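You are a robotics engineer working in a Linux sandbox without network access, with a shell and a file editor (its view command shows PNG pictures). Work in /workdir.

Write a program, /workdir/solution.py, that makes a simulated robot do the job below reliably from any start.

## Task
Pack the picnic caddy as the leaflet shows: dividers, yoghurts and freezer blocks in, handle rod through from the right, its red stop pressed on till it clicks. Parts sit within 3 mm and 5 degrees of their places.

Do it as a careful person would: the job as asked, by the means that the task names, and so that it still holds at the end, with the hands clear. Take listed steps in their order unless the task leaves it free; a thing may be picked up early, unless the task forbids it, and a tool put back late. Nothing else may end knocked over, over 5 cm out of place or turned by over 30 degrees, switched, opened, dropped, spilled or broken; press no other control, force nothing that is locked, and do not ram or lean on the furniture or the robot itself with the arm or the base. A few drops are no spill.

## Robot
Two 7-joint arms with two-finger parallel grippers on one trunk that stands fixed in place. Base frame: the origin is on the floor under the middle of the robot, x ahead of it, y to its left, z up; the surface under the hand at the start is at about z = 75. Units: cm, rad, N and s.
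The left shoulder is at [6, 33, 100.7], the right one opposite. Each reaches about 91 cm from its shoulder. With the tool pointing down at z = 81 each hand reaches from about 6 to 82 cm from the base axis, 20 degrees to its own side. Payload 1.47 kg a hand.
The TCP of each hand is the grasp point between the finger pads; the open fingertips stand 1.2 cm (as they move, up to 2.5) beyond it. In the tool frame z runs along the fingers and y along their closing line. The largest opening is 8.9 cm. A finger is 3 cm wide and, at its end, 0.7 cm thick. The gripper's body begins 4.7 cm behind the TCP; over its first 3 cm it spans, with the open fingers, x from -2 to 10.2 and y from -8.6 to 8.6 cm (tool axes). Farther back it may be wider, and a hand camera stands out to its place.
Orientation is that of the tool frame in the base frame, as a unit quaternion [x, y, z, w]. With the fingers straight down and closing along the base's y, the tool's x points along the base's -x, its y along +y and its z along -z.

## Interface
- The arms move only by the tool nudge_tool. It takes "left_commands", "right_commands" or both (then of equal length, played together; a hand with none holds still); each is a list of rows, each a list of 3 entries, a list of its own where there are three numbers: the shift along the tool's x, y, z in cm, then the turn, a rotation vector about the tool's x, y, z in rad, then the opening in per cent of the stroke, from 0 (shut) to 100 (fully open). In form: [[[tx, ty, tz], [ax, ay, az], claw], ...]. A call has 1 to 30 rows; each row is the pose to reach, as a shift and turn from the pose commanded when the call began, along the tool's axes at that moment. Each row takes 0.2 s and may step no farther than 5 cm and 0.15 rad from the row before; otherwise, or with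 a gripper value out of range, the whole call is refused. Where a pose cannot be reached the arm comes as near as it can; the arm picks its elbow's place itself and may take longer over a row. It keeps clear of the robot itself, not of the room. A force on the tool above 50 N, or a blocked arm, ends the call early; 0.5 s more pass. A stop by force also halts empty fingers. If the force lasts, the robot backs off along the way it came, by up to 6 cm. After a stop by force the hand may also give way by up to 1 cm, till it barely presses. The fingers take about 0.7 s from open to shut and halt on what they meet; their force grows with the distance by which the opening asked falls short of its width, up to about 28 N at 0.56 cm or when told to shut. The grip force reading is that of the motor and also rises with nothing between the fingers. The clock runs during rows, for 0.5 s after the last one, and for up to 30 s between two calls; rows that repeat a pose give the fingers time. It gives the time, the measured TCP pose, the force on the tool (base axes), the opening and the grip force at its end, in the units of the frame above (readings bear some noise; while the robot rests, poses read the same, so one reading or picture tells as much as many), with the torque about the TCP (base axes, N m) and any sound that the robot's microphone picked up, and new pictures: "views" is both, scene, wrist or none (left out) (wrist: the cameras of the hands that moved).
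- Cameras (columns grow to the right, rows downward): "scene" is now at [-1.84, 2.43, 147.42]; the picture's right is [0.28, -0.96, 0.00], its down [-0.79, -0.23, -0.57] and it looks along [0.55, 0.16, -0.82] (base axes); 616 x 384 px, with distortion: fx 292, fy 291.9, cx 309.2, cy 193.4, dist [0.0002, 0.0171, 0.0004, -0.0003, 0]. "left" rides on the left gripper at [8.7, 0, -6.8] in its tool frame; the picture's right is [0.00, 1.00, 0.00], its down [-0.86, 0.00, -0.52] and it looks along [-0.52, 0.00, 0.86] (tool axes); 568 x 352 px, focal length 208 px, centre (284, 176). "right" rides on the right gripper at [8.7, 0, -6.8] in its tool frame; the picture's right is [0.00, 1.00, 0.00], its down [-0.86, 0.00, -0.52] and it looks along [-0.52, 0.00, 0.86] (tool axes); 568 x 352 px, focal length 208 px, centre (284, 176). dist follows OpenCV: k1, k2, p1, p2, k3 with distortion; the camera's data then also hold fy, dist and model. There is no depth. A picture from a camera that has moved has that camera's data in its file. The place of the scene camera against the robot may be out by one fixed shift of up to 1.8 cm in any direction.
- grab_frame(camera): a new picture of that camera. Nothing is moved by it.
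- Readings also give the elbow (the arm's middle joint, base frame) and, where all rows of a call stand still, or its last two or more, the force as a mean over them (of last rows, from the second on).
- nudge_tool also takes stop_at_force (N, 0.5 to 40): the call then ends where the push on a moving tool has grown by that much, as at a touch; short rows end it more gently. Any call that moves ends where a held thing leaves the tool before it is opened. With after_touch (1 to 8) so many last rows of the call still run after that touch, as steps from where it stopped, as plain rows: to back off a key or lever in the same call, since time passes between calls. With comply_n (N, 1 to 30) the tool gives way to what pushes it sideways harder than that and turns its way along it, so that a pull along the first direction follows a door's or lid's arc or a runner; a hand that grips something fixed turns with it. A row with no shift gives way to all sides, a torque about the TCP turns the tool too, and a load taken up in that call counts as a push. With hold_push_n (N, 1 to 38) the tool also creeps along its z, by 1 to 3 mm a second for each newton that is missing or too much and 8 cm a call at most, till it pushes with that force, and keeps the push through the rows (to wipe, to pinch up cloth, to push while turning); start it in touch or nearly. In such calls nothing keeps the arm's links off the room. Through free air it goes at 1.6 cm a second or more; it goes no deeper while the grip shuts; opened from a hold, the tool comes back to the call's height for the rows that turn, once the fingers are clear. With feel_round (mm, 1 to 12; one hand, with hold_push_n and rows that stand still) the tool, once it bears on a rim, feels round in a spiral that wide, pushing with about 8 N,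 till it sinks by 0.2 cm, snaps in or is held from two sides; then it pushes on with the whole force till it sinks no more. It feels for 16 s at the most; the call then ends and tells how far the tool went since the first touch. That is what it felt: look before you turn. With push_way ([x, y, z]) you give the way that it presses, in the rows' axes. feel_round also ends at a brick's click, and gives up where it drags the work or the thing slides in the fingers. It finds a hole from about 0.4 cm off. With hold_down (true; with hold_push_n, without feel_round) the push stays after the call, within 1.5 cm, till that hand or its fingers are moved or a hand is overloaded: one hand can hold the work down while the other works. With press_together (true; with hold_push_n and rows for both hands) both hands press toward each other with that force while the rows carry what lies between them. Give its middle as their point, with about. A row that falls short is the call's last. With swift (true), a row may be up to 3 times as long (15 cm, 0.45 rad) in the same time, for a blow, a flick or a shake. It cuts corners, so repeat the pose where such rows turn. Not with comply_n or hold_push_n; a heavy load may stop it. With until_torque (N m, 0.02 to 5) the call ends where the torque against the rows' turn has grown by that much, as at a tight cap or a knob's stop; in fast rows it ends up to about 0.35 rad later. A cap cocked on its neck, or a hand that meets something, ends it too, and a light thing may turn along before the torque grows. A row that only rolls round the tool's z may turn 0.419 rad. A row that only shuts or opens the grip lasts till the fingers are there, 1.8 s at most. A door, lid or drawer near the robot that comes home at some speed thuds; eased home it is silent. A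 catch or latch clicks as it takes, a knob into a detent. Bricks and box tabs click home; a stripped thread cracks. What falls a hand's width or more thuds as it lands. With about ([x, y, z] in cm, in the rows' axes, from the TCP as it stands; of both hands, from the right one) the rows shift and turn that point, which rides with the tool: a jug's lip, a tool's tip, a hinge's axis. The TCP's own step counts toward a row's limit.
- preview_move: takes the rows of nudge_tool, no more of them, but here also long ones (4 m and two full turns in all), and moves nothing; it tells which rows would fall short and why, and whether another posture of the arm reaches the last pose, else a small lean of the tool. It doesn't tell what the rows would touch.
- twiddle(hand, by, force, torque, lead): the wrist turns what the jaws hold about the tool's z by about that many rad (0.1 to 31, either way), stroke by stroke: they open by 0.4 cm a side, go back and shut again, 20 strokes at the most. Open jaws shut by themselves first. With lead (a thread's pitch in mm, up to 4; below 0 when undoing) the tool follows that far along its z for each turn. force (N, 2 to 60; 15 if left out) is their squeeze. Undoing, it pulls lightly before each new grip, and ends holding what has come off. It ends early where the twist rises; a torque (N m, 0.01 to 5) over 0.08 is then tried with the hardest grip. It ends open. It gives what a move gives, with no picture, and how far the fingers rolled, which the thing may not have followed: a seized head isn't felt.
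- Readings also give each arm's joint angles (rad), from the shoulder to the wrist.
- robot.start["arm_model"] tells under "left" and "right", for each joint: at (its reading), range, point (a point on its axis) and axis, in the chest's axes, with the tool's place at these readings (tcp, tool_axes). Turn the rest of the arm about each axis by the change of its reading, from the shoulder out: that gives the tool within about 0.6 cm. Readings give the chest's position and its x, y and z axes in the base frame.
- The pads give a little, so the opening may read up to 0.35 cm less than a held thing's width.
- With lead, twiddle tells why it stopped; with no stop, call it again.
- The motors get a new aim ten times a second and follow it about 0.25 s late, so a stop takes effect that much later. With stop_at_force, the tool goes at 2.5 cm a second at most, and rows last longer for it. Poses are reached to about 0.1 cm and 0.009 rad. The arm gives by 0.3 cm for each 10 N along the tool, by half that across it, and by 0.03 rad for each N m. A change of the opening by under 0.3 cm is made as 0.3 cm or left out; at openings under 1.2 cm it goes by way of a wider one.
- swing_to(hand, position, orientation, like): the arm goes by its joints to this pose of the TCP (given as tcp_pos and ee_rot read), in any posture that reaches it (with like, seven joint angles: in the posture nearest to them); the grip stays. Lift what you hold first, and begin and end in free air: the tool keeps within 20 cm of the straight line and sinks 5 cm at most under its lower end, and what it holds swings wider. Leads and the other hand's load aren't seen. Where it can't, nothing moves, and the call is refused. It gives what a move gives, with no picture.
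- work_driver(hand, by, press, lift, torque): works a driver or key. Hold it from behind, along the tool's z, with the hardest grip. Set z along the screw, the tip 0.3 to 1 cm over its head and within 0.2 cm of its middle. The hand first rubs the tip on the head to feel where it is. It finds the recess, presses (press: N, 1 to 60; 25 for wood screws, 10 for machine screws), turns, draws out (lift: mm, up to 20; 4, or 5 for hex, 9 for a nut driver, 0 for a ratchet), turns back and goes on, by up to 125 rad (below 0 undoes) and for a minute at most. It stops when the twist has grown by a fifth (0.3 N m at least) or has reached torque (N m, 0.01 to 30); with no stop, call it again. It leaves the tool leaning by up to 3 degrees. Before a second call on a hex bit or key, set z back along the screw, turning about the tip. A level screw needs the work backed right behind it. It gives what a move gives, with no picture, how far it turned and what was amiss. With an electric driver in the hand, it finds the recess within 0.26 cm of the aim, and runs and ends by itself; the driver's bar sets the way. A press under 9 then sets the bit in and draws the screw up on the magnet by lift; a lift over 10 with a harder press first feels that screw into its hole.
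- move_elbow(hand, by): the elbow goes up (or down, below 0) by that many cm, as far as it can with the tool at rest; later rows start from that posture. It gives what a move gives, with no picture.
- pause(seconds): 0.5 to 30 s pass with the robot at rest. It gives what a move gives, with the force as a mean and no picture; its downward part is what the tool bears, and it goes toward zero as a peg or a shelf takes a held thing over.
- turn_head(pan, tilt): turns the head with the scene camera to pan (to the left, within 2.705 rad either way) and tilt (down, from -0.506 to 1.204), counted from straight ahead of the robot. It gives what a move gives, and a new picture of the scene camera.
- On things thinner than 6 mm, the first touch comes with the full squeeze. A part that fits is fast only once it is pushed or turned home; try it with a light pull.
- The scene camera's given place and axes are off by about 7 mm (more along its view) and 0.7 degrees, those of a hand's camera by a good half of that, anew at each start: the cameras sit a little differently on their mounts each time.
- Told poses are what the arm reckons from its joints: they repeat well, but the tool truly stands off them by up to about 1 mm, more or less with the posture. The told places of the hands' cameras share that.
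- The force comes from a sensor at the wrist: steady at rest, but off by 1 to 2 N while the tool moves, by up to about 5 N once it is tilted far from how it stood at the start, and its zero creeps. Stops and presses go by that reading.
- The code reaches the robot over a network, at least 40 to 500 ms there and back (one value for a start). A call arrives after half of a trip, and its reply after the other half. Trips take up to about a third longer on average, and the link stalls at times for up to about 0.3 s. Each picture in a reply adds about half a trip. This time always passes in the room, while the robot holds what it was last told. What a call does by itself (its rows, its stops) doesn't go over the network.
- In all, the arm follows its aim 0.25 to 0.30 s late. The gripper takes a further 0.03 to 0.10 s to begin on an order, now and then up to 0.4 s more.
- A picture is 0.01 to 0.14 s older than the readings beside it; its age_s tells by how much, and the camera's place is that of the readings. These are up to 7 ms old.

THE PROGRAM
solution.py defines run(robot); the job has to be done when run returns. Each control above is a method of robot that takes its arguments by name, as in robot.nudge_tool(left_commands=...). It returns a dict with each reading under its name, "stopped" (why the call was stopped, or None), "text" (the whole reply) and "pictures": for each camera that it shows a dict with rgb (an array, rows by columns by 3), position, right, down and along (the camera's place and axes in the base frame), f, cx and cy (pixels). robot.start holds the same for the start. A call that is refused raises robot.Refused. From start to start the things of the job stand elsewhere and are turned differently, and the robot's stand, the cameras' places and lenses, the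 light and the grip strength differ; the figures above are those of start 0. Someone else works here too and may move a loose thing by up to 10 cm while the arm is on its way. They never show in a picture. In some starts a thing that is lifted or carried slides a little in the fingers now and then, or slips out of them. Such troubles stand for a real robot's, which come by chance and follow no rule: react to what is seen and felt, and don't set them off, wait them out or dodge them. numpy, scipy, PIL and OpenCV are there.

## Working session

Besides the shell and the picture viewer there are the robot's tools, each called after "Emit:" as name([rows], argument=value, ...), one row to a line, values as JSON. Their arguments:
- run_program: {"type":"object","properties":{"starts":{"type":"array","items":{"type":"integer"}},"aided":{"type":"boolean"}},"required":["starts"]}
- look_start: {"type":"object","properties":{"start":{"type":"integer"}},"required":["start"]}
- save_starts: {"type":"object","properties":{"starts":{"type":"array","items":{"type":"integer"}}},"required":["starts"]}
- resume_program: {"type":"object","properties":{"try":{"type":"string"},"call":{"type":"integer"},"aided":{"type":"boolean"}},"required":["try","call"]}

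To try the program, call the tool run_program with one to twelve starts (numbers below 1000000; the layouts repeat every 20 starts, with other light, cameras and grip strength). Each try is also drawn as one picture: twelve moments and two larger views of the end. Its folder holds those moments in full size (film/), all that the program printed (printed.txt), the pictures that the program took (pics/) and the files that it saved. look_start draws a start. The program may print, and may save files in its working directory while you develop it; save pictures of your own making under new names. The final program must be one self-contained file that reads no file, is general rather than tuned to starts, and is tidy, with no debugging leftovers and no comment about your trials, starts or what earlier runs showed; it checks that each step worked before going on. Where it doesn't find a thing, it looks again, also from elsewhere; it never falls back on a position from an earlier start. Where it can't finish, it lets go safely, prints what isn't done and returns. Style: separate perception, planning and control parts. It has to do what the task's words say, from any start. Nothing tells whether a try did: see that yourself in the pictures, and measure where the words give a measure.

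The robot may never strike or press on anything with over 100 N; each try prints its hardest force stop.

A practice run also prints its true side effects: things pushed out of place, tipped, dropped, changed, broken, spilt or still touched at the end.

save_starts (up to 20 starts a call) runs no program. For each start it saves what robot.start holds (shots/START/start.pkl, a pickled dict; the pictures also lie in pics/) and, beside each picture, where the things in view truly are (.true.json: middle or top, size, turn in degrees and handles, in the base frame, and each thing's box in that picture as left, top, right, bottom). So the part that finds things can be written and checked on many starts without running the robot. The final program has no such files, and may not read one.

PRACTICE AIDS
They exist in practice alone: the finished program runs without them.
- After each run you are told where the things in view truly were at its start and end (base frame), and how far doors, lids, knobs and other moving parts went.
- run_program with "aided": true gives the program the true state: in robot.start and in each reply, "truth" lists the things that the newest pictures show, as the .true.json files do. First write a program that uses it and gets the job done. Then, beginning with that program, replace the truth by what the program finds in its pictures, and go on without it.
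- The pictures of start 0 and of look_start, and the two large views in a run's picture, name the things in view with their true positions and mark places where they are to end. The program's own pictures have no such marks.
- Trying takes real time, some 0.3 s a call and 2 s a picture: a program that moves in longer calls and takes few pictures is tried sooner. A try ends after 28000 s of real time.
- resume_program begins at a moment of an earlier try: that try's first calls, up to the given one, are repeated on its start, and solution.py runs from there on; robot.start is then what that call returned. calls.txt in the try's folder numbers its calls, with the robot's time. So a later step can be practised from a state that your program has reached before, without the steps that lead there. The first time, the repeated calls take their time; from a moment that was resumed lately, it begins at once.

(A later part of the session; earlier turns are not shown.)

```bash
cd /workdir && cat src/e_plan.py src/f_arms.py
```

```text
# ======================================================================================
# Planning: reach, clearance and paths
# ======================================================================================

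SHOULDERS = {'left': np.array([6, 33, 100.7]), 'right': np.array([6, -33, 100.7])}
SIDES = {'left': 1, 'right': -1}
OTHER = {'left': 'right', 'right': 'left'}
UPPER_ARM, FOREARM, FOREARM_BEND, WRIST_OFFSET, WRIST_LENGTH = 29.8, 35.1, 0.222, 7.6, 24.7
TOOL_DOWN = pose(matrix=np.diag([-1.0, 1, -1]))


def pointing(position, yaw, pitch=0.0):
    """A tool pose that points down; its camera looks toward yaw, raised by pitch."""
    return shift(*position) @ turn(Z, yaw) @ turn(Y, -pitch) @ TOOL_DOWN


def lean_and_yaw(tool):
    lean = unit(np.cross(-Z, tool[:3, 2])) * np.radians(angle_between(-Z, tool[:3, 2]))
    return lean, yaw_of(rotation(-lean) @ (tool @ TOOL_DOWN)[:3, :3])


def posture(hand, tool):
    """The wrist, the elbow and the last joint's angle, with the elbow on top."""
    along, shoulder = tool[:3, 2], SHOULDERS[hand]
    wrist = flange = tool[:3, 3] - WRIST_LENGTH * along - shoulder
    for _ in range(4):
        stretch, normal = np.linalg.norm(wrist), unit(np.cross(Z, wrist))
        cosine = (stretch ** 2 + FOREARM ** 2 - UPPER_ARM ** 2) / (2 * stretch * FOREARM)
        from_elbow = rotation(normal * np.arccos(np.clip(cosine, -1, 1))) @ unit(wrist)
        hinge = np.cross(rotation(normal * FOREARM_BEND) @ from_elbow, along)
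        hinge = unit(np.sign(hinge @ normal) * hinge + 0.3 * (normal - (normal @ along) * along))
        wrist = flange - WRIST_OFFSET * np.cross(along, hinge)
    roll = SIDES[hand] * np.degrees(np.arctan2(hinge @ tool[:3, 0], -hinge @ tool[:3, 1]))
    return shoulder + wrist, shoulder + wrist - FOREARM * from_elbow, float(roll)


def strain(hand, tool):
    """0 where the arm holds this pose with ease, 1 at the limit of what it should be asked."""
    wrist, _, roll = posture(hand, tool)
    stretch = np.linalg.norm(wrist - SHOULDERS[hand])
    return max(0.0, (stretch - 58) / 5.3, (26 - stretch) / 10, (abs(roll) - 125) / 35)


def limbs(hand, tool, opening, elbow=None):
    """Balls, as rows of x, y, z and radius, that enclose a gripper and its forearm."""
    wrist, planned_elbow, _ = posture(hand, tool)
    elbow = planned_elbow if elbow is None else elbow
    balls = [(8.5, 0, -7.7, 2.9), (4.5, 0, -10, 2), (-1, 0, -10, 5), (0, 0, -17, 5), (0, 0, -WRIST_LENGTH, 5.5)]
    for side in (-1, 1):
        balls += [(0, side * (opening / 2 + 0.3), 0.5, 2.2), (0, side * (2.6 + 0.33 * opening), -5.5, 3.2)]
    balls = np.array(balls)
    balls[:, :3] = apply(tool, balls[:, :3])
    return np.vstack([balls, np.c_[np.linspace(wrist, elbow, 6), np.full(6, 6.0)]])


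def gap_between(balls, others):
    distances = np.linalg.norm(balls[:, None, :3] - others[:, :3], axis=2)
    return float((distances - balls[:, 3:] - others[:, 3]).min())


def extent(hand, tools, opening, bodies):
    """Points in the tool frame of a gripper and of whatever it holds."""
    held = [apply(inverse(tools[hand]) @ body.at(tools), body.shape.skeleton)
            for body in bodies if holder(body) == hand]
    return np.vstack([gripper_shape(round(opening, 1)).skeleton, *held])


def holder(body):
    return holder(body.carrier) if isinstance(body.carrier, Body) else body.carrier


def clearance(shape, frame, obstacles, limit=1.5):
    """The gap between a shape at a pose and some resting bodies, counted up to a limit."""
    least = limit
    for body in obstacles:
        relative = inverse(body.at()) @ frame
        for a, b, transform in ((shape, body.shape, relative), (body.shape, shape, inverse(relative))):
            points = apply(transform, a.skeleton)
            points = points[((points > b.low - limit) & (points < b.high + limit)).all(1)]
            if len(points):
                least = min(least, float(b.depth(points).min()))
    return least


def room_for(tool, opening, obstacles, rises=(0, 1.5, 3.5, 6)):
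    """The gripper's least gap from the obstacles and the table, on its way down to a pose."""
    shape = gripper_shape(round(opening, 1))
    above_table = apply(tool, shape.skeleton)[:, 2].min() - TABLE_TOP
    return min(above_table + 0.3, *(clearance(shape, moved(tool, rise * Z), obstacles) for rise in rises))


class Skyline:
    """The height that a hand and its load have to keep over each spot of the table."""

    CELL, CORNER, SIZE = 0.5, np.array([-20.0, -110.0]), (280, 440)
    SIDEWAYS, ABOVE = 2.0, 1.3

    def __init__(self, bodies, back):
        heights = np.full(self.SIZE, TABLE_TOP + 1.0, 'f4')
        for depth, height in BEHIND_THE_TRAYS:
            heights[self.cells([back + depth, 0])[0]:] = TABLE_TOP + height
        solids = [apply(body.at(), corners) for body in bodies if not holder(body) for corners in body.shape.corners]
        layer = np.zeros_like(heights)
        for corners in sorted(solids, key=lambda corners: corners[:, 2].max()):
            outline = cv2.convexHull(self.cells(corners)[:, ::-1].astype(np.int32))
            cv2.fillConvexPoly(layer, outline, float(corners[:, 2].max()))
        width = 2 * round(self.SIDEWAYS / self.CELL) + 1
        disc = cv2.getStructuringElement(cv2.MORPH_ELLIPSE, (width, width))
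        self.heights = cv2.dilate(np.maximum(heights, layer), disc) + self.ABOVE

    def cells(self, points):
        cells = np.round((np.asarray(points)[..., :2] - self.CORNER) / self.CELL).astype(int)
        return np.clip(cells, 0, np.array(self.SIZE) - 1)

    def lack(self, points):
        """By how much the points would have to rise to be clear."""
        return float((self.heights[tuple(self.cells(points).T)] - points[:, 2]).max())


BEHIND_THE_TRAYS = ((4.0, 10.5), (12.0, 18.0), (15.5, 28.0))


def line(start, goal, step, turning=None):
    """Poses from one to another; turning is roughly the change of yaw, if it isn't the least."""
    (lean0, yaw0), (lean1, yaw1) = lean_and_yaw(start), lean_and_yaw(goal)
    sweep = wrap(yaw1 - yaw0) if turning is None else turning + wrap(yaw1 - yaw0 - turning)
    way = goal[:3, 3] - start[:3, 3]
    count = max(np.linalg.norm(way) / step, (np.radians(abs(sweep)) + np.linalg.norm(lean1 - lean0)) / 0.135)
    return [pose(start[:3, 3] + t * way, rotation(lean0 + t * (lean1 - lean0))) @ turn(Z, yaw0 + t * sweep) @ TOOL_DOWN
            for t in np.linspace(0, 1, max(1, int(np.ceil(count))) + 1)[1:]]


def flight(start, goal, turning, points, skyline, step=4.0):
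    """Poses from start to goal: straight up, across above the skyline, and straight down."""
    across = [start] + line(start, goal, 2.0, turning)
    heights = np.array([frame[2, 3] + max(0.0, skyline.lack(apply(frame, points))) for frame in across])
    for _ in heights:
        heights[1:-1] = np.maximum(heights[1:-1], np.maximum(heights[2:], heights[:-2]) - 2.0)
    heights = np.minimum(np.maximum.accumulate(heights), np.maximum.accumulate(heights[::-1])[::-1])
    across = [moved(frame, (height - frame[2, 3]) * Z) for frame, height in zip(across, heights)]
    corners = [across[0], across[0], *across[1:], across[-1], goal]
    poses = [start]
    for corner in corners:
        poses += line(poses[-1], corner, step)
    return thinned(poses, step)


def thinned(poses, step):
    """Drop poses that the rows can skip; a repeated pose stays, as a rest at a corner."""
    result = [poses[0]]
    for here, after in zip(poses[1:], poses[2:]):
        distance, angle = gap(result[-1], after)
        if distance > step + 0.2 or angle > 7.8 or min(gap(here, after)[0], gap(here, result[-1])[0]) < 1e-6:
            result.append(here)
    return result[1:] + [poses[-1]]


def outlooks(eye, target):
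    """Tool poses whose camera sits at the eye and has the target below the fingers."""
    bearing = np.degrees(np.arctan2(*(target - eye)[1::-1]))
    ahead = np.array([-np.sin(0.42), 0, np.cos(0.42)])
    for twist in (0, 20, -20, 40, -40, 60, -60):
        tool = pointing((0, 0, 0), bearing + twist, angle_between(-Z, target - eye) - np.degrees(0.42))
        swing = unit(np.cross(tool[:3, :3] @ ahead, target - eye))
        tool = turn(swing, max(0.0, angle_between(tool[:3, :3] @ ahead, target - eye) - 15)) @ tool
        yield abs(twist) / 100, moved(tool, eye - apply(tool, CAMERA_PLACE))


# ======================================================================================
# Control: the arms
# ======================================================================================

class Trouble(Exception):
    """A step did not work out."""


class Arms:
    """Moves the hands to poses in the base frame and keeps the latest readings."""

    def __init__(self, robot):
        self.robot, self.state = robot, robot.start
        self.asked = self.openings
        self.clicked = False

    @property
    def tools(self):
        return {hand: pose(self.state[f'{hand}_tcp_pos'], Rotation.from_quat(self.state[f'{hand}_ee_rot']).as_matrix())
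                for hand in HANDS}

    @property
    def openings(self):
        return {hand: float(self.state[f'{hand}_opening']) for hand in HANDS}

    def note(self, reply):
        self.state = reply
        self.clicked |= 'click' in str(reply.get('sound', ''))
        return reply['stopped']

    def send(self, hand, steps, **options):
        """One call, with poses relative to the commanded one; tells why it was stopped, if so."""
        claw = float(np.clip(100 * self.asked[hand] / FULL_OPENING, 0, 100))
        rows = [[step[:3, 3].tolist(), rotvec(step).tolist(), claw] for step in steps]
        return self.note(self.robot.nudge_tool(**{f'{hand}_commands': rows}, **options))

    def follow(self, hand, poses, **options):
        origin = self.tools[hand]
        poses = line(origin, poses[0], 4.5)[:-1] + poses
        while poses:
            count = 1
            while count < min(30, len(poses)) and gap(origin, poses[count])[1] < 165:
                count += 1
            stopped = self.send(hand, [inverse(origin) @ frame for frame in poses[:count]], **options)
            if stopped:
                return stopped
            origin, poses = poses[count - 1], poses[count:]
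        return None

    def go(self, hand, goal, step=2.0):
        """Move in a straight line through free air."""
        self.arrive(hand, goal, self.follow(hand, line(self.tools[hand], goal, step) + [goal]))

    def arrive(self, hand, goal, stopped):
        distance, angle = gap(self.tools[hand], goal)
        if stopped or distance > 1.0 or angle > 4:
            raise Trouble(f'the {hand} hand fell short by {distance:.1f} cm ({stopped or "out of reach"})')

    def feel(self, hand, goal, force, step=0.15):
        """Move in a straight line till the push has grown by the force; tells whether it did."""
        return bool(self.follow(hand, line(self.tools[hand], goal, step), stop_at_force=force))

    def grip(self, hand, opening):
        """Ask for an opening; gives the one that the fingers came to."""
        self.asked[hand] = opening
        self.send(hand, [np.eye(4)] * 2)
        return self.openings[hand]

    def load(self, hand):
        """Force and torque on the tool at rest, in the base's axes."""
        self.note(self.robot.pause(seconds=0.5))
        return np.array(self.state[f'{hand}_mean force']), np.array(self.state[f'{hand}_torque'])

    def turning(self, hand, goal):
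        """Roughly the change of yaw toward a pose that keeps the last joint within its range."""
        return SIDES[hand] * (posture(hand, goal)[2] - np.degrees(self.state[f'{hand}_joint angles'][6]))

    def limbs(self, hand):
        return limbs(hand, self.tools[hand], self.openings[hand], np.array(self.state[f'{hand}_elbow']))

    def raise_elbow(self, hand):
        """Turning the hand swings the elbow out; bring it back on top, away from the room."""
        wanted, elbow = posture(hand, self.tools[hand])[1], np.array(self.state[f'{hand}_elbow'])
        if np.linalg.norm(elbow - wanted) > 10 and elbow[2] < wanted[2] - 1:
            self.note(self.robot.move_elbow(hand=hand, by=float(wanted[2] - elbow[2] + 1)))

    def travel(self, hand, poses):
        """Follow a long path through free air, minding the elbow on the way."""
        goal = poses[-1]
        while poses:
            start = self.tools[hand]
            count = next((i for i, frame in enumerate(poses[:-6]) if gap(start, frame)[1] > 95), len(poses))
            self.arrive(hand, goal if count == len(poses) else poses[count - 1], self.follow(hand, poses[:count]))
            self.raise_elbow(hand)
            poses = poses[count:]
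```

```bash
cd /workdir && cat src/g_job.py
```

```text
# ======================================================================================
# The job
# ======================================================================================

HELD = spreads(0.6, 0.12, 0.6, 0.8, 8, 0.8)
SEATED = spreads(0.04, 0.04, 0.02, 0.2, 0.2, 0.3)
WIDTHS = {'short divider': 0.5, 'long divider': 0.5, 'freezer block': 4.3, 'grape yoghurt': 4.65,
          'orange yoghurt': 4.65, 'rod': 1.35, 'stop': 2.3, 'caddy': 0.8}


def cell(column, row, height):
    return shift(5.68 * (column - 2.5), 2.84 * row, FLOOR_TOP + height / 2)


BACK, FRONT = 1, -1
LEAFLET = (
    [('short divider', flat(x, 0, FLOOR_TOP + DIVIDER_HEIGHT / 2, 90)) for x in GROOVES]
    + [('long divider', shift(z=FLOOR_TOP + DIVIDER_HEIGHT / 2))]
    + [('freezer block', cell(column, row, 9.7)) for column, row in ((2, BACK), (3, FRONT))]
    + [('grape yoghurt', cell(column, BACK, 9.8)) for column in (1, 3, 4)]
    + [('orange yoghurt', cell(column, FRONT, 9.8)) for column in (1, 2, 4)]
)


def top_grips(kind):
    """Tool poses in the frame of an upright part that take it from above."""
    reach = fingertip(WIDTHS[kind])
    if 'divider' in kind:
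        return [pointing((x, 0, DIVIDER_HEIGHT / 2 - 1.9 + reach), yaw)
                for x in ((0,) if kind == 'short divider' else (-2.84, 2.84)) for yaw in (0, 180)]
    if kind == 'freezer block':
        return [pointing((0, 0, 2.0 + reach), yaw) for yaw in range(0, 360, 90)]
    return [pointing((0, 0, 3.2 + reach), yaw) for yaw in range(0, 360, 45)]


class Job:
    def __init__(self, robot):
        self.robot, self.arms = robot, Arms(robot)
        self.mounts = {hand: Mount(spreads(0.4, 0.4, 0.5, 0.6, 0.6, 0.6)) for hand in HANDS}
        self.mounts['scene'] = Mount(spreads(1.2, 1.2, 1.2, 0.8, 0.8, 0.8))
        self.caddy, self.trays, self.parts = None, [], []

    @property
    def bodies(self):
        return [self.caddy, *self.trays, *self.parts]

    def obstacles(self, *apart_from):
        return [body for body in self.bodies if body not in apart_from and not holder(body)]

    def look(self, camera):
        picture = self.robot.grab_frame(camera=camera)['pictures'][camera]
        return View(camera, picture, self.mounts[camera], self.arms.tools, self.arms.openings)

    def track(self, views, *bodies):
        free = {body: HELD if body.carrier in HANDS else RESTING for body in bodies}
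        if self.caddy in bodies:
            free.update({part: SEATED for part in self.parts if part.carrier is self.caddy and part not in free})
        fit(views, free, self.bodies, reaches=(8, 5, 3, 2, 1.5))

    def fly(self, hand, goal):
        arms = self.arms
        back = max(tray.pose[0, 3] for tray in self.trays) + 10.5
        points = extent(hand, arms.tools, arms.openings[hand], self.bodies)
        poses = flight(arms.tools[hand], goal, arms.turning(hand, goal), points, Skyline(self.bodies, back))
        least = min(gap_between(limbs(hand, frame, arms.openings[hand]), arms.limbs(OTHER[hand])) for frame in poses)
        if least < 4: print('  arms gap', hand, round(least, 1))
        if least < 0.5:
            raise Trouble('arms in each other\'s way')
        arms.travel(hand, poses)

    def above(self, hand, goal):
        """The lowest pose over a goal that is clear of everything."""
        back = max(tray.pose[0, 3] for tray in self.trays) + 10.5
        points = extent(hand, self.arms.tools, self.arms.openings[hand], self.bodies)
        return moved(goal, max(0.0, Skyline(self.bodies, back).lack(apply(goal, points))) * Z)

    def park(self, hand):
        tray = self.trays[HANDS.index(hand)].pose[:3, 3]
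        spot = np.array([np.clip(tray[0], 40, 48), tray[1] + SIDES[hand] * 8, 104])
        if np.linalg.norm(self.arms.tools[hand][:3, 3] - spot) > 3:
            bearing = np.degrees(np.arctan2(*(spot - SHOULDERS[hand])[1::-1]))
            self.fly(hand, pointing(spot, bearing + SIDES[hand] * 120))

    def watch_from(self, hand, eye, target):
        cost, tool = min(((cost + strain(hand, tool), tool) for cost, tool in outlooks(eye, target)),
                         key=lambda option: option[0])
        self.fly(hand, tool)

    def calibrate(self):
        views = []
        for hand, spot in (('right', self.trays[1].pose[:3, 3]),
                           ('left', 0.65 * self.caddy.pose[:3, 3] + 0.35 * self.trays[0].pose[:3, 3])):
            spot = np.array([max(spot[0], 42), spot[1], 99])
            bearing = np.degrees(np.arctan2(*(spot - SHOULDERS[hand])[1::-1]))
            for roll, pitch in ((50, 12), (140, 0), (230, 12), (310, 0)):
                self.fly(hand, pointing(spot, bearing + SIDES[hand] * roll, pitch))
                views.append(self.look(hand))
            if hand == 'right':
                self.park(hand)
        fit(views, {body: RESTING for body in [self.caddy] + self.parts}, self.trays,
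            [self.mounts[hand] for hand in HANDS], (8, 6, 4, 3, 2, 1.5))

    def pick(self, part, hand, grip):
        arms, width = self.arms, WIDTHS[part.kind]
        arms.grip(hand, width + 1.7)
        self.fly(hand, moved(part.pose @ grip, 3.5 * Z))
        self.track([self.look(hand)], part)
        arms.go(hand, moved(part.pose @ grip, 2.5 * Z))
        if arms.feel(hand, part.pose @ grip, 8, 0.5):
            raise Trouble(f'the fingers met something on their way to the {part.kind}')
        held = arms.grip(hand, width - 0.3 if 'yoghurt' in part.kind else 0)
        if not width - 0.5 < held < width + 0.3:
            raise Trouble(f'the {part.kind} is not between the fingers')
        part.pose, part.carrier = inverse(arms.tools[hand]) @ part.pose, hand
        arms.go(hand, moved(arms.tools[hand], 2.5 * Z), 0.8)

    def align(self, part, place, cameras, tolerance, tries=3):
        """Bring a held part to a pose in the caddy's frame, by eye."""
        hand, corners = part.carrier, box(*zip(part.shape.low, part.shape.high))
        for _ in range(tries):
            self.track([self.look(camera) for camera in cameras], self.caddy, part)
            error = apply(inverse(self.caddy.pose) @ part.at(self.arms.tools), corners) - apply(place, corners)
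            print('  align', part.kind, (error.mean(0)).round(2), np.abs(error).max(0).round(2), round(part.support, 2), round(self.caddy.support, 2))
            if np.abs(error[:, 1:] if part.kind in ('rod', 'stop') else error[:, :2]).max() < tolerance and np.abs(error).max() < 0.3:
                return
            self.arms.go(hand, self.holding(part, place), 1.0)

    def holding(self, part, place):
        return self.caddy.pose @ place @ inverse(part.pose)

    def let_go(self, part, gap_=0.5):
        hand = part.carrier
        part.pose, part.carrier = inverse(self.caddy.pose) @ part.at(self.arms.tools), self.caddy
        self.arms.grip(hand, max(1.25, WIDTHS[part.kind] + gap_))
        self.arms.go(hand, moved(self.arms.tools[hand], 3.5 * Z), 1.0)

    def choose(self, kind, place):
        options = []
        turns = (0, 180) if 'divider' in kind else (0,)
        width = WIDTHS[kind]
        for grip in top_grips(kind):
            for angle in turns:
                end = self.caddy.pose @ place @ turn(Z, angle) @ grip
                tight = room_for(end, max(1.25, width + 0.5), self.obstacles())
                for part in self.parts:
                    if part.kind == kind and part.carrier is None:
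                        begin = part.pose @ grip
                        for hand in ('left',) if 'divider' in kind else HANDS:
                            cost = max(strain(hand, moved(begin, 5 * Z)), strain(hand, moved(end, 12 * Z)))
                            options.append((cost, tight, part, hand, grip, place @ turn(Z, angle)))
        best = None
        for cost, tight, part, hand, grip, target in sorted(options, key=lambda o: o[0] - 2 * min(o[1], 0.6))[:12]:
            tight = min(tight, room_for(part.pose @ grip, width + 1.7, self.obstacles(part)))
            total = cost + (3 * cost if cost > 1 else 0) - 2 * min(tight, 0.6) + (10 if tight < 0.1 else 0)
            if best is None or total < best[0]:
                best = (total, cost, tight, part, hand, grip, target)
        print('choose', kind, best[4], round(best[1], 2), round(best[2], 2), best[3].pose[:3, 3].round(1), round(lean_and_yaw(best[3].pose @ best[5])[1]), round(lean_and_yaw(self.caddy.pose @ best[6] @ best[5])[1]))
        return best[3:]

    def put_divider(self, kind, place):
        arms = self.arms
        part, hand, grip, place = self.choose(kind, place)
        self.pick(part, hand, grip)
        x = place[0, 3] if kind == 'short divider' else 2.0
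        self.watch_from('right', apply(self.caddy.pose, (x + 19, -19, 25)), apply(self.caddy.pose, (x, 0, 6)))
        rise = WALL_TOP - FLOOR_TOP
        hover = shift(z=rise + 0.35) @ place
        if kind == 'long divider':
            askew = shift(z=rise + 1.2) @ place @ turn(Z, 18)
            self.fly(hand, self.above(hand, self.holding(part, askew)))
            self.track([self.look(camera) for camera in HANDS], self.caddy, part)
            print(arms.feel(hand, self.holding(part, askew), 6, 0.5))
            self.align(part, askew, HANDS, 0.15, 1)
            print(arms.feel(hand, self.holding(part, hover), 6, 0.5), arms.load(hand))
        else:
            self.fly(hand, self.holding(part, shift(z=1.5) @ hover))
            self.align(part, hover, HANDS, 0.0, 1)
        self.align(part, hover, HANDS, 0.07, 4)
        print(' free', arms.load(hand))
        for attempt in range(4):
            z0 = arms.tools[hand][2, 3]
            goal = moved(arms.tools[hand], (self.holding(part, place)[2, 3] - 0.3 - z0) * Z)
            hit = arms.feel(hand, goal, 5, 0.17)
            short = arms.tools[hand][2, 3] - self.holding(part, place)[2, 3]
            print(' down', hit, round(short, 2), arms.load(hand))
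            self.track([self.look(camera) for camera in HANDS], self.caddy, part)
            now = inverse(place) @ inverse(self.caddy.pose) @ part.at(arms.tools)
            print('  at', now[:3, 3].round(2), np.degrees(rotvec(now)).round(2))
            if short < 0.5:
                break
            arms.go(hand, self.holding(part, hover), 0.5)
            self.align(part, hover, HANDS, 0.05, 3)
        self.let_go(part)

    def put_item(self, kind, place):
        arms = self.arms
        part, hand, grip, place = self.choose(kind, place)
        self.park(OTHER[hand])
        self.pick(part, hand, grip)
        print(' held', arms.openings[hand], arms.state[f'{hand}_grip_force'], arms.load(hand))
        self.fly(hand, self.above(hand, self.holding(part, place)))
        rise = (arms.tools[hand] - self.holding(part, place))[2, 3]
        self.align(part, shift(z=rise) @ place, [hand], 0.1, 1)
        print(arms.feel(hand, self.holding(part, shift(z=1.0) @ place), 5, 0.5))
        self.align(part, shift(z=1.0) @ place, [hand], 0.08, 2)
        hit = arms.feel(hand, self.holding(part, shift(z=-0.4) @ place), 3, 0.1)
        print(' down', hit, (arms.tools[hand] - self.holding(part, place))[:3, 3].round(2), arms.load(hand))
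        self.let_go(part)
        self.track([self.look(hand)], self.caddy, part)
        now = inverse(place) @ part.pose
        print('  at', now[:3, 3].round(2), np.degrees(rotvec(now)).round(2), part.support)

    def part(self, kind):
        return next(part for part in self.parts if part.kind == kind)

    def regrip(self, part, hand, grip):
        """Take over a part that the other hand holds."""
        arms, giver = self.arms, part.carrier
        arms.grip(hand, WIDTHS[part.kind] + 1.9)
        self.fly(hand, moved(part.at(arms.tools) @ grip, 3.0 * Z))
        self.track([self.look(hand), self.look(giver)], part)
        arms.go(hand, moved(part.at(arms.tools) @ grip, 2.3 * Z))
        print(' regrip', arms.feel(hand, part.at(arms.tools) @ grip, 6, 0.4), arms.grip(hand, 0), arms.load(hand))
        part.pose, part.carrier = inverse(arms.tools[hand]) @ part.at(arms.tools), hand
        arms.grip(giver, WIDTHS[part.kind] + 1.9)
        arms.go(giver, moved(arms.tools[giver], 4 * Z))

    def put_rod(self):
        arms, rod = self.arms, self.part('rod')
        self.park('right')
        self.pick(rod, 'left', rod_grip(-4.5, 0))
        middle = [self.caddy.pose[0, 3] - 4, 5, TABLE_TOP + 20]
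        self.fly('left', self.above('left', flat(*middle, -90) @ turn(Y, 90) @ inverse(rod.pose)))
        self.regrip(rod, 'right', rod_grip(ROD_NECK - 1.8, 180))
        self.fly('right', self.holding(rod, rod_place(CADDY_HALF_LENGTH + 3)))
        self.watch_from('left', apply(self.caddy.pose, (11, -18, 28)), apply(self.caddy.pose, (15, 0, 13)))
        self.align(rod, rod_place(CADDY_HALF_LENGTH + 0.6), HANDS, 0.1, 4)
        print(' hole 1', arms.feel('right', self.holding(rod, rod_place(CADDY_HALF_LENGTH - 3)), 4, 0.17), arms.load('right'))
        self.align(rod, rod_place(CADDY_HALF_LENGTH - 3), HANDS, 0.15, 1)
        self.fly('left', pointing(apply(self.caddy.pose, (-8, -3, 23)), yaw_of(self.caddy.pose)))
        print(' on', arms.feel('right', self.holding(rod, rod_place(-9)), 9, 0.5), arms.load('right'))
        self.regrip(rod, 'left', rod_grip(ROD_TIP + 4.5, 0))
        self.watch_from('right', apply(self.caddy.pose, (12, -21, 24)), apply(self.caddy.pose, (-5, 0, 12)))
        self.align(rod, rod_place(-GABLE_INSIDE + 0.6), HANDS, 0.12, 3)
        print(' hole 2', arms.feel('left', self.holding(rod, rod_place(-13.9)), 5, 0.17), arms.load('left'))
        self.let_go(rod, 1.5)
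        self.track([self.look(camera) for camera in HANDS], self.caddy, rod)
        print(rod.pose, rod.support)

    def put_stop(self):
        arms, stop = self.arms, self.part('stop')
        stop.pose = flat(*stop.pose[:3, 3], 100)
        self.pick(stop, 'left', STOP_GRIP)
        self.fly('left', self.holding(stop, stop_place(4)))
        self.align(stop, stop_place(2.5), HANDS, 0.1, 2)
        arms.grip('right', 0)
        behind = self.caddy.pose @ pointing((ROD_END + 0.04 + PAD_HALF_WIDTH, 0, HOLE_HEIGHT + 1.0), 180)
        self.fly('right', behind @ shift(1.2))
        print(' back', arms.feel('right', behind @ shift(-0.3), 2.5, 0.1), (inverse(behind) @ arms.tools['right'])[:3, 3], arms.load('right'))
        self.align(stop, stop_place(1.5), ['left'], 0.06, 3)
        start = arms.tools['left']
        for i in range(14):
            arms.send('left', [pose(start[:3, :3].T @ self.caddy.pose[:3, 0] * 0.1 * k) for k in (1, 2, 3)])
            f = arms.load('left')[0] @ self.caddy.pose[:3, :3]
            print(' press', (inverse(self.caddy.pose) @ stop.at(arms.tools))[:3, 3].round(2), f.round(1), arms.state['right_mean force'], arms.clicked)
            if arms.clicked or f[0] < -37:
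                break
        self.look('left')
        print(arms.state['text'])


def rod_grip(along, yaw):
    return turn(Y, -90) @ pointing((along, 0, fingertip(1.35) - 1.2), yaw)


def rod_place(tip):
    return shift(tip - ROD_TIP, 0, HOLE_HEIGHT) @ turn(Y, 90)


def stop_place(short):
    return shift(ROD_SHOULDER + 0.04 - 0.9 - short, 0, HOLE_HEIGHT - 0.065) @ turn(Y, -90)


STOP_GRIP = pointing((0.74, 0, 2.4), 0, -45)
```

```bash
cd /workdir && cat dev/hooks.py dev/r2.py dev/r1.py dev/c7.py dev/lib1.py dev/build.py dev/mont.py; ls runs; ls runs/010_start14 | head -30
```

```text
# ---- development hooks ----
import pickle, time
np.set_printoptions(precision=3, suppress=True, linewidth=200)
KINDS = {'picnic caddy': 'caddy', 'caddy tray': 'tray', 'short divider': 'short divider', 'long divider': 'long divider', 'freezer block': 'freezer block',
         'grape yoghurt': 'grape yoghurt', 'orange yoghurt': 'orange yoghurt', 'handle rod': 'rod', 'red end stop': 'stop'}
class Spy:
    def __init__(s, robot): s.r = robot; s.start = robot.start; s.Refused = robot.Refused; s.n = 0; s.truth = robot.start.get('truth'); s.clock = 0
    def __getattr__(s, name):
        def call(**kw):
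            s.n += 1
            r = getattr(s.r, name)(**kw)
            if r.get('truth'): s.truth = r['truth']
            s.clock = r.get('clock', s.clock)
            if 'left_elbow' in r:
                with open('log.txt', 'a') as f: print(s.n, name, r['clock'], {k: v for k, v in kw.items() if 'commands' not in k}, *[(h[0].upper(), r[h + '_tcp_pos'], r[h + '_elbow'], r[h + '_joint angles'][6], r[h + '_opening'], r[h + '_wrist_force']) for h in HANDS if h + '_commands' in kw or kw.get('hand') == h], file=f)
            for ln in r.get('text', '').splitlines():
                if not ln.startswith(('clock', 'left_', 'right_', 'chest', 'head', 'left joints', 'right joints')) and 'as much as was asked' not in ln and name != 'grab_frame': print('   !', s.n, name, ln[:230])
            return r
        return call
SPY = None
KEYS = {'truth', 'left_mean force', 'right_mean force'}
_look = Job.look
def look(self, camera):
    v = _look(self, camera); v.n = SPY.n
    d = dict(cam=camera, rgb=cv2.imencode('.png', v.rgb)[1], told=v.told, focal=v.focal, centre=v.centre, tools=v.tools, openings=v.openings, truth=SPY.truth, error=v.mount.error,
             bodies=[(b.kind, b.at(v.tools), holder(b)) for b in self.bodies if b], clock=SPY.clock)
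    pickle.dump(d, open('v%03d.pkl' % v.n, 'wb'))
    return v
Job.look = look
_fit = fit
def fit(views, free, *a, **k):
    tr = _fit(views, free, *a, **k)
    for v in views:
        if not hasattr(v, 'n'): continue
        s = 2
        im = cv2.resize(v.rgb[..., ::-1], None, fx=s, fy=s, interpolation=cv2.INTER_CUBIC).copy()
        for t in tr:
            if t.view is v:
                for p, e, st in zip(t.place()[1], t.linearise()[0], t.strength):
                    c = (0, 0, 0) if st < .15 else (0, 255, 0) if abs(e) < .5 else (0, 255, 255) if abs(e) < 1 else (0, 0, 255)
                    cv2.circle(im, tuple(np.round(((p + .5) * s - .5) * 8).astype(int)), 6, c, -1, cv2.LINE_AA, 3)
        cv2.imwrite('o%03d.jpg' % v.n, im if v.name == 'scene' else im[::-1, ::-1], [1, 90])
    return tr
def from_truth(job):
    T = {}
    for t in SPY.start.get('truth') or []: T[(t['name'], tuple(t['centre']))] = t
    for cam in ('scene', 'left', 'right'):
        job.robot.grab_frame(camera=cam)
        for t in SPY.truth: T[(t['name'], tuple(t['centre']))] = t
    B = []
    for t in T.values():
        k = [v for n, v in KINDS.items() if n in t['name']]
        if k and k[0] != 'tray':
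            c = list(t['centre'])
            if k[0] == 'caddy': c[2] = 75
            B.append(Body(k[0], flat(*c, t['yaw']) if k[0] != 'rod' else flat(*c, t['yaw'] - 15.5) @ turn(Y, 90)))
    job.caddy = [b for b in B if b.kind == 'caddy'][0]
    job.parts = [b for b in B if b.kind != 'caddy']
    return B
def trays_from_start(job, s):
    import json
    T = json.load(open(f'/workdir/shots/{s % 20}/pics/000_scene.true.json'))['things']
    L = [t for t in T if 'long div' in t['name']][0]; I = [t for t in T if 'sealed' in t['name'] or 'freezer' in t['name']]
    job.trays = [Body('tray', flat(*L['centre'][:2], 75, L['yaw']) @ shift(y=-8)), Body('tray', flat(*np.mean([t['centre'][:2] for t in I], 0), 75, I[0]['yaw']))]

def seat(job):
    for p in job.parts:
        rel = inverse(job.caddy.pose) @ p.pose
        if abs(rel[0, 3]) < 11 and abs(rel[1, 3]) < 5: p.pose, p.carrier = rel, job.caddy

def run(robot):
    global SPY
    robot = SPY = Spy(robot)
    job = Job(robot); arms = job.arms
    V = [job.look(c) for c in ('scene', 'left', 'right')]
    for v in V: balance_white(v)
    C = [f for _, f in candidates('tray', V, ((25, -35), (70, 70)), [], False, 6)]
    T = [C[0], next(f for f in C if gap(f, C[0])[0] > 30)]
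    job.trays = [Body('tray', f) for f in sorted(T, key=lambda f: -f[1, 3])]
    l, r = [t.pose[:3, 3] for t in job.trays]
    job.caddy = Body('caddy', candidates('caddy', V, ((l[0] - 6, r[1] + 15), (l[0] + 18, l[1] - 15)), [], False, 1)[0][1])
    for hand, spot in (('right', r), ('left', 0.55 * job.caddy.pose[:3, 3] + 0.45 * l)):
        spot = np.array([max(spot[0], 42), spot[1], 99])
        bearing = np.degrees(np.arctan2(*(spot - SHOULDERS[hand])[1::-1]))
        for roll, pitch in ((50, 12), (140, 0), (230, 12), (310, 0))[::1 if arms.state[hand + '_joint angles'][6] < 0 else -1]:
            job.fly(hand, pointing(spot, bearing + SIDES[hand] * roll, pitch))
            job.look(hand)
        job.park(hand)
    job.look('scene')

def run(robot):
    global SPY
    robot = SPY = Spy(robot)
    job = Job(robot); arms = job.arms
    arms.asked = {'left': 0, 'right': 0}
    print(arms.tools['left'][:3, 3])
    way = rotation([0, 0, np.radians(-90.5)]) @ X
    def both(l, r):
        T = arms.tools
        rows = lambda h, d: [[(T[h][:3, :3].T @ way * d * k / 3).tolist(), [0, 0, 0], 0] for k in (1, 2, 3)]
        arms.note(robot.nudge_tool(left_commands=rows('left', l), right_commands=rows('right', -r)))
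    for i in range(22):
        fl, fr = arms.load('left')[0] @ -way, np.array(arms.state['right_mean force']) @ way
        robot.grab_frame(camera='scene')
        t = {x['name']: x['centre'] for x in SPY.truth}
        print(i, round(fl, 1), round(fr, 1), arms.tools['left'][:3, 3], arms.tools['right'][1, 3], t.get('red end stop'), t.get('handle rod'), t.get('wooden picnic caddy'))
        if fl > 38: break
        both(0.25 if fl < 2 else 0.15, 0 if fl < 2 else 0.1)
    both(-0.8, -0.7)
    print(arms.load('left'))
    arms.grip('left', 4)
    T = arms.tools['left']; arms.go('left', moved(T, -way * 4))
    arms.go('right', moved(arms.tools['right'], way * 2 + 5 * Z))
    for c in ('scene', 'left'):
        robot.grab_frame(camera=c); print([x for x in SPY.truth if x['name'] in ('red end stop', 'handle rod', 'wooden picnic caddy')])
exec(open('/workdir/dev/lib1.py').read())
DEBUG=len(sys.argv)==2
def err(b,B):
    t=min([t for t in B if t.kind==b.kind],key=lambda t:gap(t.pose,b.pose)[0])
    r=inverse(t.pose)@b.pose
    return (b.pose-t.pose)[:3,3], angle_between(r[:3,2],Z), wrap(yaw_of(r),90 if 'block' in b.kind else 180) if b.kind not in('rod','stop') and 'yog' not in b.kind else 0
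for s in map(int, sys.argv[1:]):
    M = new_mounts(); V=[load_view(f,M) for f in sorted(glob.glob(f'/workdir/runs/011_start{s}/v*.pkl'))]; B=true_bodies(s)
    t0=time.time()
    for v in V[:3]: balance_white(v)
    S=V[3:11]; H=[M['left'],M['right']]
    C=[f for _,f in candidates('tray',V[:11],((25,-35),(70,70)),[],False,6)]
    T=[C[0],next(f for f in C if gap(f,C[0])[0]>30)]
    trays=[Body('tray',f) for f in sorted(T,key=lambda f:-f[1,3])]
    l,r=[t.pose[:3,3] for t in trays]
    area=((min(l[0],r[0])-12,r[1]-20),(max(l[0],r[0])+17,l[1]+20))
    caddy=Body('caddy',candidates('caddy',S,((area[0][0]+6,r[1]+15),(area[1][0],l[1]-15)),[],False,1)[0][1])
    known=trays+[caddy]
    fit(S,{b:RESTING for b in known},[],H,(12,8,6,4,3,2))
    for kind,n in (('freezer block',2),('grape yoghurt',3),('orange yoghurt',3),('long divider',1),('short divider',3),('rod',1),('stop',1)):
        F=find(kind,S,area,known,n); known+=F
        if len(F)<n: print('  MISSING',kind)
    fit(S,{b:PROPPED if b.kind=='rod' else RESTING for b in known[2:]},trays,H,(4,3,2,1.5))
    E=[err(b,B) for b in known]
    print(s,round(time.time()-t0,1),'xy',np.array([np.linalg.norm(e[0]) for e in E]),'tilt',round(max(e[1] for e in E),1),'yaw',round(max(abs(e[2]) for e in E),1),'\n      sup',np.array([b.support for b in known]))
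import glob, json, pickle, sys, time
exec(''.join(open(f).read() for f in sorted(glob.glob('/workdir/src/*.py'))))
np.set_printoptions(precision=2, suppress=True, linewidth=200)
KINDS = {'picnic caddy': 'caddy', 'short divider': 'short divider', 'long divider': 'long divider', 'freezer block': 'freezer block',
         'grape yoghurt': 'grape yoghurt', 'orange yoghurt': 'orange yoghurt', 'handle rod': 'rod', 'red end stop': 'stop'}
def true_bodies(s):
    T = json.load(open(f'/workdir/shots/{s % 20}/pics/000_scene.true.json'))['things']
    L = [t for t in T if 'long div' in t['name']][0]; I = [t for t in T if 'sealed' in t['name'] or 'freezer' in t['name']]
    B = [Body('tray', flat(*L['centre'][:2], 75, L['yaw']) @ shift(y=-8)), Body('tray', flat(*np.mean([t['centre'][:2] for t in I], 0), 75, I[0]['yaw']))]
    for t in T:
        k = [v for n, v in KINDS.items() if n in t['name']]
        if k:
            c = list(t['centre'])
            if k[0] == 'caddy': c[2] = 75
            B.append(Body(k[0], flat(*c, t['yaw']) if k[0] != 'rod' else flat(*c, L['yaw']) @ turn(Y, 90)))
    return B
def new_mounts():
    m = {hand: Mount(spreads(0.4, 0.4, 0.5, 0.6, 0.6, 0.6)) for hand in HANDS}
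    m['scene'] = Mount(spreads(1.2, 1.2, 1.2, 0.8, 0.8, 0.8)); return m
def start_views(s, mounts):
    st = pickle.load(open(f'/workdir/shots/{s}/start.pkl', 'rb'))
    class R: start = st
    a = Arms(R)
    return [View(c, st['pictures'][c], mounts[c], a.tools, a.openings) for c in ('scene', 'left', 'right')], a
def load_view(f, mounts, with_error=False):
    d = pickle.load(open(f, 'rb'))
    t = d['told']
    pic = dict(rgb=cv2.imdecode(d['rgb'], 1), position=t[:3, 3], right=t[:3, 0], down=t[:3, 1], along=t[:3, 2], f=d['focal'][0], fy=d['focal'][1], cx=d['centre'][0] + .5, cy=d['centre'][1] + .5)
    if with_error: mounts[d['cam']].error = d['error']
    v = View(d['cam'], pic, mounts[d['cam']], d['tools'], d['openings']); v.d = d
    return v
def labels(view, bodies, step=2):
    """ray cast: index of body per sampled pixel, and the hit point in the body's frame"""
    px = np.stack(np.meshgrid(np.arange(0, view.size[0], step), np.arange(0, view.size[1], step)), -1)
    rays = view.rays(px.reshape(-1, 2)); eye = view.camera[:3, 3]
    best = np.full(len(rays), 1e9); lab = np.full(len(rays), -1); hit = np.zeros((len(rays), 3))
    for i, (sol, fr) in enumerate([(b.shape, b.at(view.tools)) for b in bodies] + view.grippers):
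        back = inverse(fr); e = apply(back, eye); r = rays @ back[:3, :3].T
        idx = np.nonzero(sol.may_block(e, e + 200 * r))[0]
        if not len(idx): continue
        rate = (r[idx].astype('f4') @ sol.normals).reshape(len(idx), *sol.planes.shape[:2]); rate[rate == 0] = 1e-9
        cr = -(sol.planes[..., :3] @ e + sol.planes[..., 3]) / rate
        en = np.where(rate < 0, cr, 0).max(2); lv = np.where(rate > 0, cr, 1e9).min(2)
        t = np.where(lv > en, en, 1e9).min(1); w = t < best[idx]
        best[idx[w]] = t[w]; lab[idx[w]] = i if i < len(bodies) else -2; hit[idx[w]] = e + r[idx[w]] * t[w, None]
    return lab.reshape(px.shape[:2]), hit.reshape(*px.shape[:2], 3), px
def draw(view, bodies, s=2):
    im = cv2.resize(view.rgb[..., ::-1], None, fx=s, fy=s, interpolation=cv2.INTER_CUBIC).copy()
    for b in bodies:
        t = Trace(view, b, [o for o in bodies if o is not b])
        if len(t.points):
            for p in t.place()[1]: cv2.circle(im, tuple(np.round(((p + .5) * s - .5) * 8).astype(int)), 6, (0, 255, 0), -1, cv2.LINE_AA, 3)
    return im if view.name == 'scene' else im[::-1, ::-1]
import sys,glob
parts=[open(f).read() for f in sorted(glob.glob('/workdir/src/*.py'))]
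parts+=[open('/workdir/dev/'+f).read() for f in sys.argv[1:]]
s=''.join(parts); compile(s,'solution.py','exec'); open('/workdir/solution.py','w').write(s); print(len(s.splitlines()),'lines')
import sys
from PIL import Image
# usage: mont.py out cols scale rot files...
out,cols,sc,rot=sys.argv[1],int(sys.argv[2]),float(sys.argv[3]),int(sys.argv[4]); fs=sys.argv[5:]
ims=[Image.open(f).convert('RGB') for f in fs]
ims=[i.rotate(rot) if i.size==(568,352) else i for i in ims]
w=int(max(i.size[0] for i in ims)*sc);h=int(max(i.size[1] for i in ims)*sc)
W=Image.new('RGB',(w*cols,h*((len(ims)+cols-1)//cols)))
for k,i in enumerate(ims): W.paste(i.resize((int(i.size[0]*sc),int(i.size[1]*sc)),Image.BICUBIC),(w*(k%cols),h*(k//cols)))
W.save(out)
002_start14
003_start14
004_start14
005_start14
006_start16
007_start14
008_start14
009_start14
010_start14
011_start0
011_start10
011_start11
011_start13
011_start15
011_start16
011_start18
011_start19
011_start2
011_start4
011_start6
011_start7
calls.txt
film
film.png
log.txt
pics
printed.txt
solution.py
```

View /workdir/start0/pics/000_scene.png

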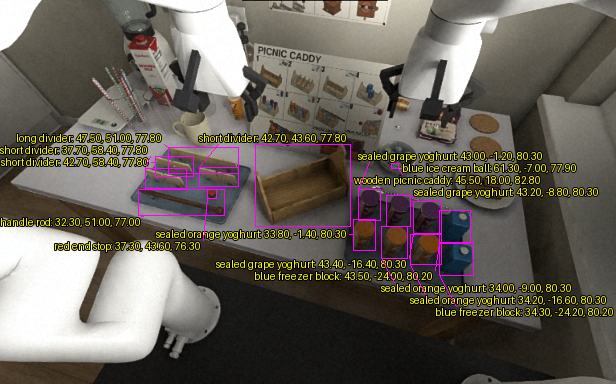

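```bash
cd /workdir && tail -40 runs/006_start16/solution.py; cat runs/006_start16/printed.txt | cut -c1-220 | tail -30; echo ------; cut -c1-200 runs/010_start14/printed.txt | tail -32
```

```text
        return s.last
    def snap(s,cam,name):
        r=s.r.grab_frame(camera=cam)
        d=dict(r['pictures'][cam]); d['cam']=cam; d['truth']=r.get('truth')
        for h in('left','right'): d['pose_'+h]=s.pose(h); d[h+'_opening']=s.last[h+'_opening']
        pickle.dump(d,open(name+'.pkl','wb'))
        cv2.imwrite(name+'.png',d['rgb'][...,::-1])
        return d
    def look(s,h,target,dist,yaw,pitch,name,off=0.25,up=None):
        R=down(yaw,pitch)
        a=0.543-off
        d=R@np.array([-np.sin(a),0,np.cos(a)])
        p=np.array(target,float)-dist*d-R@CAMP
        if up:
            q=s.pose(h)[0].copy()
            if q[2]<up-.5: q[2]=up; s.go(h,q)
            s.go(h,[p[0],p[1],max(up,p[2])],R)
        s.go(h,p,R)
        print(name,p,s.pose(h)[0]-p,Rot.from_matrix(R.T@s.pose(h)[1]).as_rotvec(),s.last[h+'_joint angles'])
        return s.snap(h,name)
def run(robot):
    b=Bot(robot)
    t=[t for t in robot.start['truth'] if 'picnic' in t['name']][0]
    c=np.array(t['centre'][:2]+[75.]); yaw=t['yaw']
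    b.go('right',[45,-25,108],down(0))
    off=np.array([0,5.85,0]);
    g=c+Rz(rad(yaw))@off
    b.go('left',g+[0,0,25],down(yaw),claw=35)
    b.go('left',g+[0,0,7],step=3)
    b.go('left',g+[0,0,5.2],step=1)
    b.go('left',g+[0,0,5.2],claw=0); r=robot.pause(seconds=0.5); print(r['text'])
    b.go('left',g+[0,0,8],step=1); r=robot.pause(seconds=0.5); print(r['text'])
    b.snap('scene','s0'); b.snap('left','l0')
    for a in np.linspace(yaw,270,7)[1:]:
        g=c+[-2,0,0]+Rz(rad(a))@off
        b.go('left',g+[0,0,8],down(a))
    b.go('left',g+[0,0,4.5],step=1,stop_at_force=5); print(b.last['text'])
    b.go('left',b.pose('left')[0],claw=35)
    b.go('left',g+[0,0,25],step=3)
    b.snap('scene','s1')
right_opening: 8.89
right_grip_force: 0.0
right_joint angles: [0.468, -0.283, -0.225, 2.002, -0.063, 1.415, -2.88]
right_elbow: [3.6, -35.5, 130.3]
chest position: [0.02, -0.03, 100.7]
chest axes: [[1.0, 0.0, -0.0001], [0.0, 1.0, 0.0], [0.0001, 0.0, 1.0]]
head pan, tilt: [0.223, 1.035]
STOP stopped in row 4 (left hand): the force on the tool changed by as much as was asked; the commanded pose now lies on the row's line, as far along as the tool got
clock: 26.7
left_tcp_pos: [44.8, 15.4, 80.17]
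left_ee_rot: [0.706, 0.708, -0.004, -0.001]
left_wrist_force: [0.1, 0.0, -2.2]
left_torque: [0.18, 0.0, 0.0]
left_opening: 0.79
left_grip_force: 28.2
left_joint angles: [1.018, 0.178, -0.585, 2.398, 0.183, 0.607, 1.862]
left_elbow: [13.4, 26.48, 128.79]
right_tcp_pos: [44.98, -24.99, 107.95]
right_ee_rot: [0.0, 1.0, 0.0, 0.0]
right_wrist_force: [0.1, 0.0, 0.0]
right_torque: [0.0, 0.02, 0.0]
right_opening: 8.89
right_grip_force: 0.0
right_joint angles: [0.468, -0.283, -0.225, 2.002, -0.063, 1.415, -2.88]
right_elbow: [3.6, -35.5, 130.3]
left joints allow a turn about the tool's z of: [5.061, -1.745]
chest position: [0.01, -0.03, 100.7]
chest axes: [[1.0, 0.0, 0.0], [0.0, 1.0, 0.0], [0.0, 0.0, 1.0]]
head pan, tilt: [0.223, 1.035]
stopped in row 4 (left hand): the force on the tool changed by as much as was asked; the commanded pose now lies on the row's line, as far along as the tool got
------
[40.06 24.54 89.57]
0 1.1 -0.3 [40.06 24.55 89.58] -7.74 [40.0, 22.1, 88.9] [39.9, 7.3, 88.9] [39.9, 7.4, 82.8]
1 1.0 -0.3 [39.98 24.33 89.58] -7.74 [40.0, 21.8, 88.9] [39.9, 7.3, 88.9] [39.9, 7.4, 82.8]
2 1.1 -0.2 [40.02 23.98 89.58] -7.74 [40.0, 21.5, 88.9] [39.9, 7.3, 88.9] [39.9, 7.4, 82.8]
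3 1.2 -0.3 [40.04 23.8  89.57] -7.74 [40.0, 21.3, 88.9] [39.9, 7.3, 88.9] [39.9, 7.4, 82.8]
4 1.1 -0.3 [40.05 23.6  89.57] -7.74 [40.0, 21.1, 88.9] [39.9, 7.3, 88.9] [39.9, 7.4, 82.8]
5 1.1 -0.3 [39.99 23.24 89.61] -7.74 [40.0, 20.8, 88.9] [39.9, 7.3, 88.9] [39.9, 7.4, 82.8]
6 3.6 2.2 [40.02 23.11 89.62] -7.8 [40.0, 20.6, 88.9] [39.9, 7.3, 88.9] [39.9, 7.4, 82.8]
7 5.8 4.8 [40.07 23.09 89.65] -7.79 [40.1, 20.6, 89.0] [39.9, 7.3, 88.9] [39.9, 7.4, 82.8]
8 7.7 7.0 [40.02 23.08 89.69] -7.77 [40.0, 20.6, 89.0] [39.9, 7.3, 89.0] [39.9, 7.4, 82.8]
9 9.3 7.4 [40.12 23.04 89.71] -7.79 [40.1, 20.6, 89.0] [39.9, 7.3, 89.0] [39.9, 7.4, 82.8]
10 13.0 11.7 [40.12 23.   89.68] -7.81 [40.1, 20.6, 89.0] [39.9, 7.2, 89.0] [39.9, 7.4, 82.8]
11 14.6 13.6 [40.13 22.97 89.68] -7.8 [40.1, 20.6, 89.0] [39.9, 7.2, 89.0] [39.9, 7.4, 82.8]
12 13.9 14.6 [40.13 22.75 89.69] -7.75 [40.2, 20.6, 89.0] [39.9, 7.3, 89.0] [39.9, 7.4, 82.8]
13 15.0 15.0 [40.14 22.66 89.74] -7.69 [40.1, 20.6, 89.0] [40.0, 7.3, 89.0] [39.9, 7.4, 82.8]
14 16.4 17.6 [40.12 22.6  89.73] -7.68 [40.2, 20.7, 89.0] [40.0, 7.3, 89.0] [39.9, 7.4, 82.8]
15 17.2 19.7 [40.14 22.47 89.73] -7.67 [40.2, 20.7, 89.0] [40.0, 7.4, 89.0] [39.9, 7.4, 82.8]
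16 20.2 21.7 [40.15 22.46 89.73] -7.66 [40.2, 20.7, 89.0] [40.0, 7.4, 89.0] [39.9, 7.4, 82.8]
   ! 51 nudge_tool heard: snap
17 22.2 21.6 [40.14 22.39 89.7 ] -7.65 [40.2, 20.6, 89.0] [40.0, 7.4, 89.0] [39.9, 7.4, 82.8]
18 24.3 23.9 [40.15 22.39 89.7 ] -7.65 [40.2, 20.6, 89.0] [40.0, 7.4, 89.0] [40.0, 7.4, 82.8]
19 28.1 25.6 [40.16 22.39 89.71] -7.65 [40.2, 20.6, 89.0] [40.0, 7.4, 89.0] [40.0, 7.4, 82.8]
20 30.3 27.8 [40.17 22.38 89.71] -7.65 [40.2, 20.6, 89.0] [40.1, 7.4, 89.0] [40.0, 7.4, 82.8]
21 34.3 30.1 [40.2  22.42 89.71] -7.65 [40.2, 20.6, 89.0] [40.1, 7.4, 89.0] [40.0, 7.4, 82.8]
(array([ 0.93, 19.85, -0.47]), array([ 0.05,  0.06, -0.03]))
[{'name': 'wooden picnic caddy', 'centre': [39.8, 8.1, 82.8], 'size': [24.3, 12.5, 15.7], 'yaw': -90.0, 'tilt': 0, 'foot_top_z': [75.0, 90.7]}, {'name': 'handle rod', 'centre': [39.8, 8.1, 88.9], 'siz
[{'name': 'wooden picnic caddy', 'centre': [39.8, 8.1, 82.8], 'size': [24.3, 12.5, 15.7], 'yaw': -90.0, 'tilt': 0, 'foot_top_z': [75.0, 90.7]}, {'name': 'handle rod', 'centre': [39.8, 8.1, 88.9], 'siz
```

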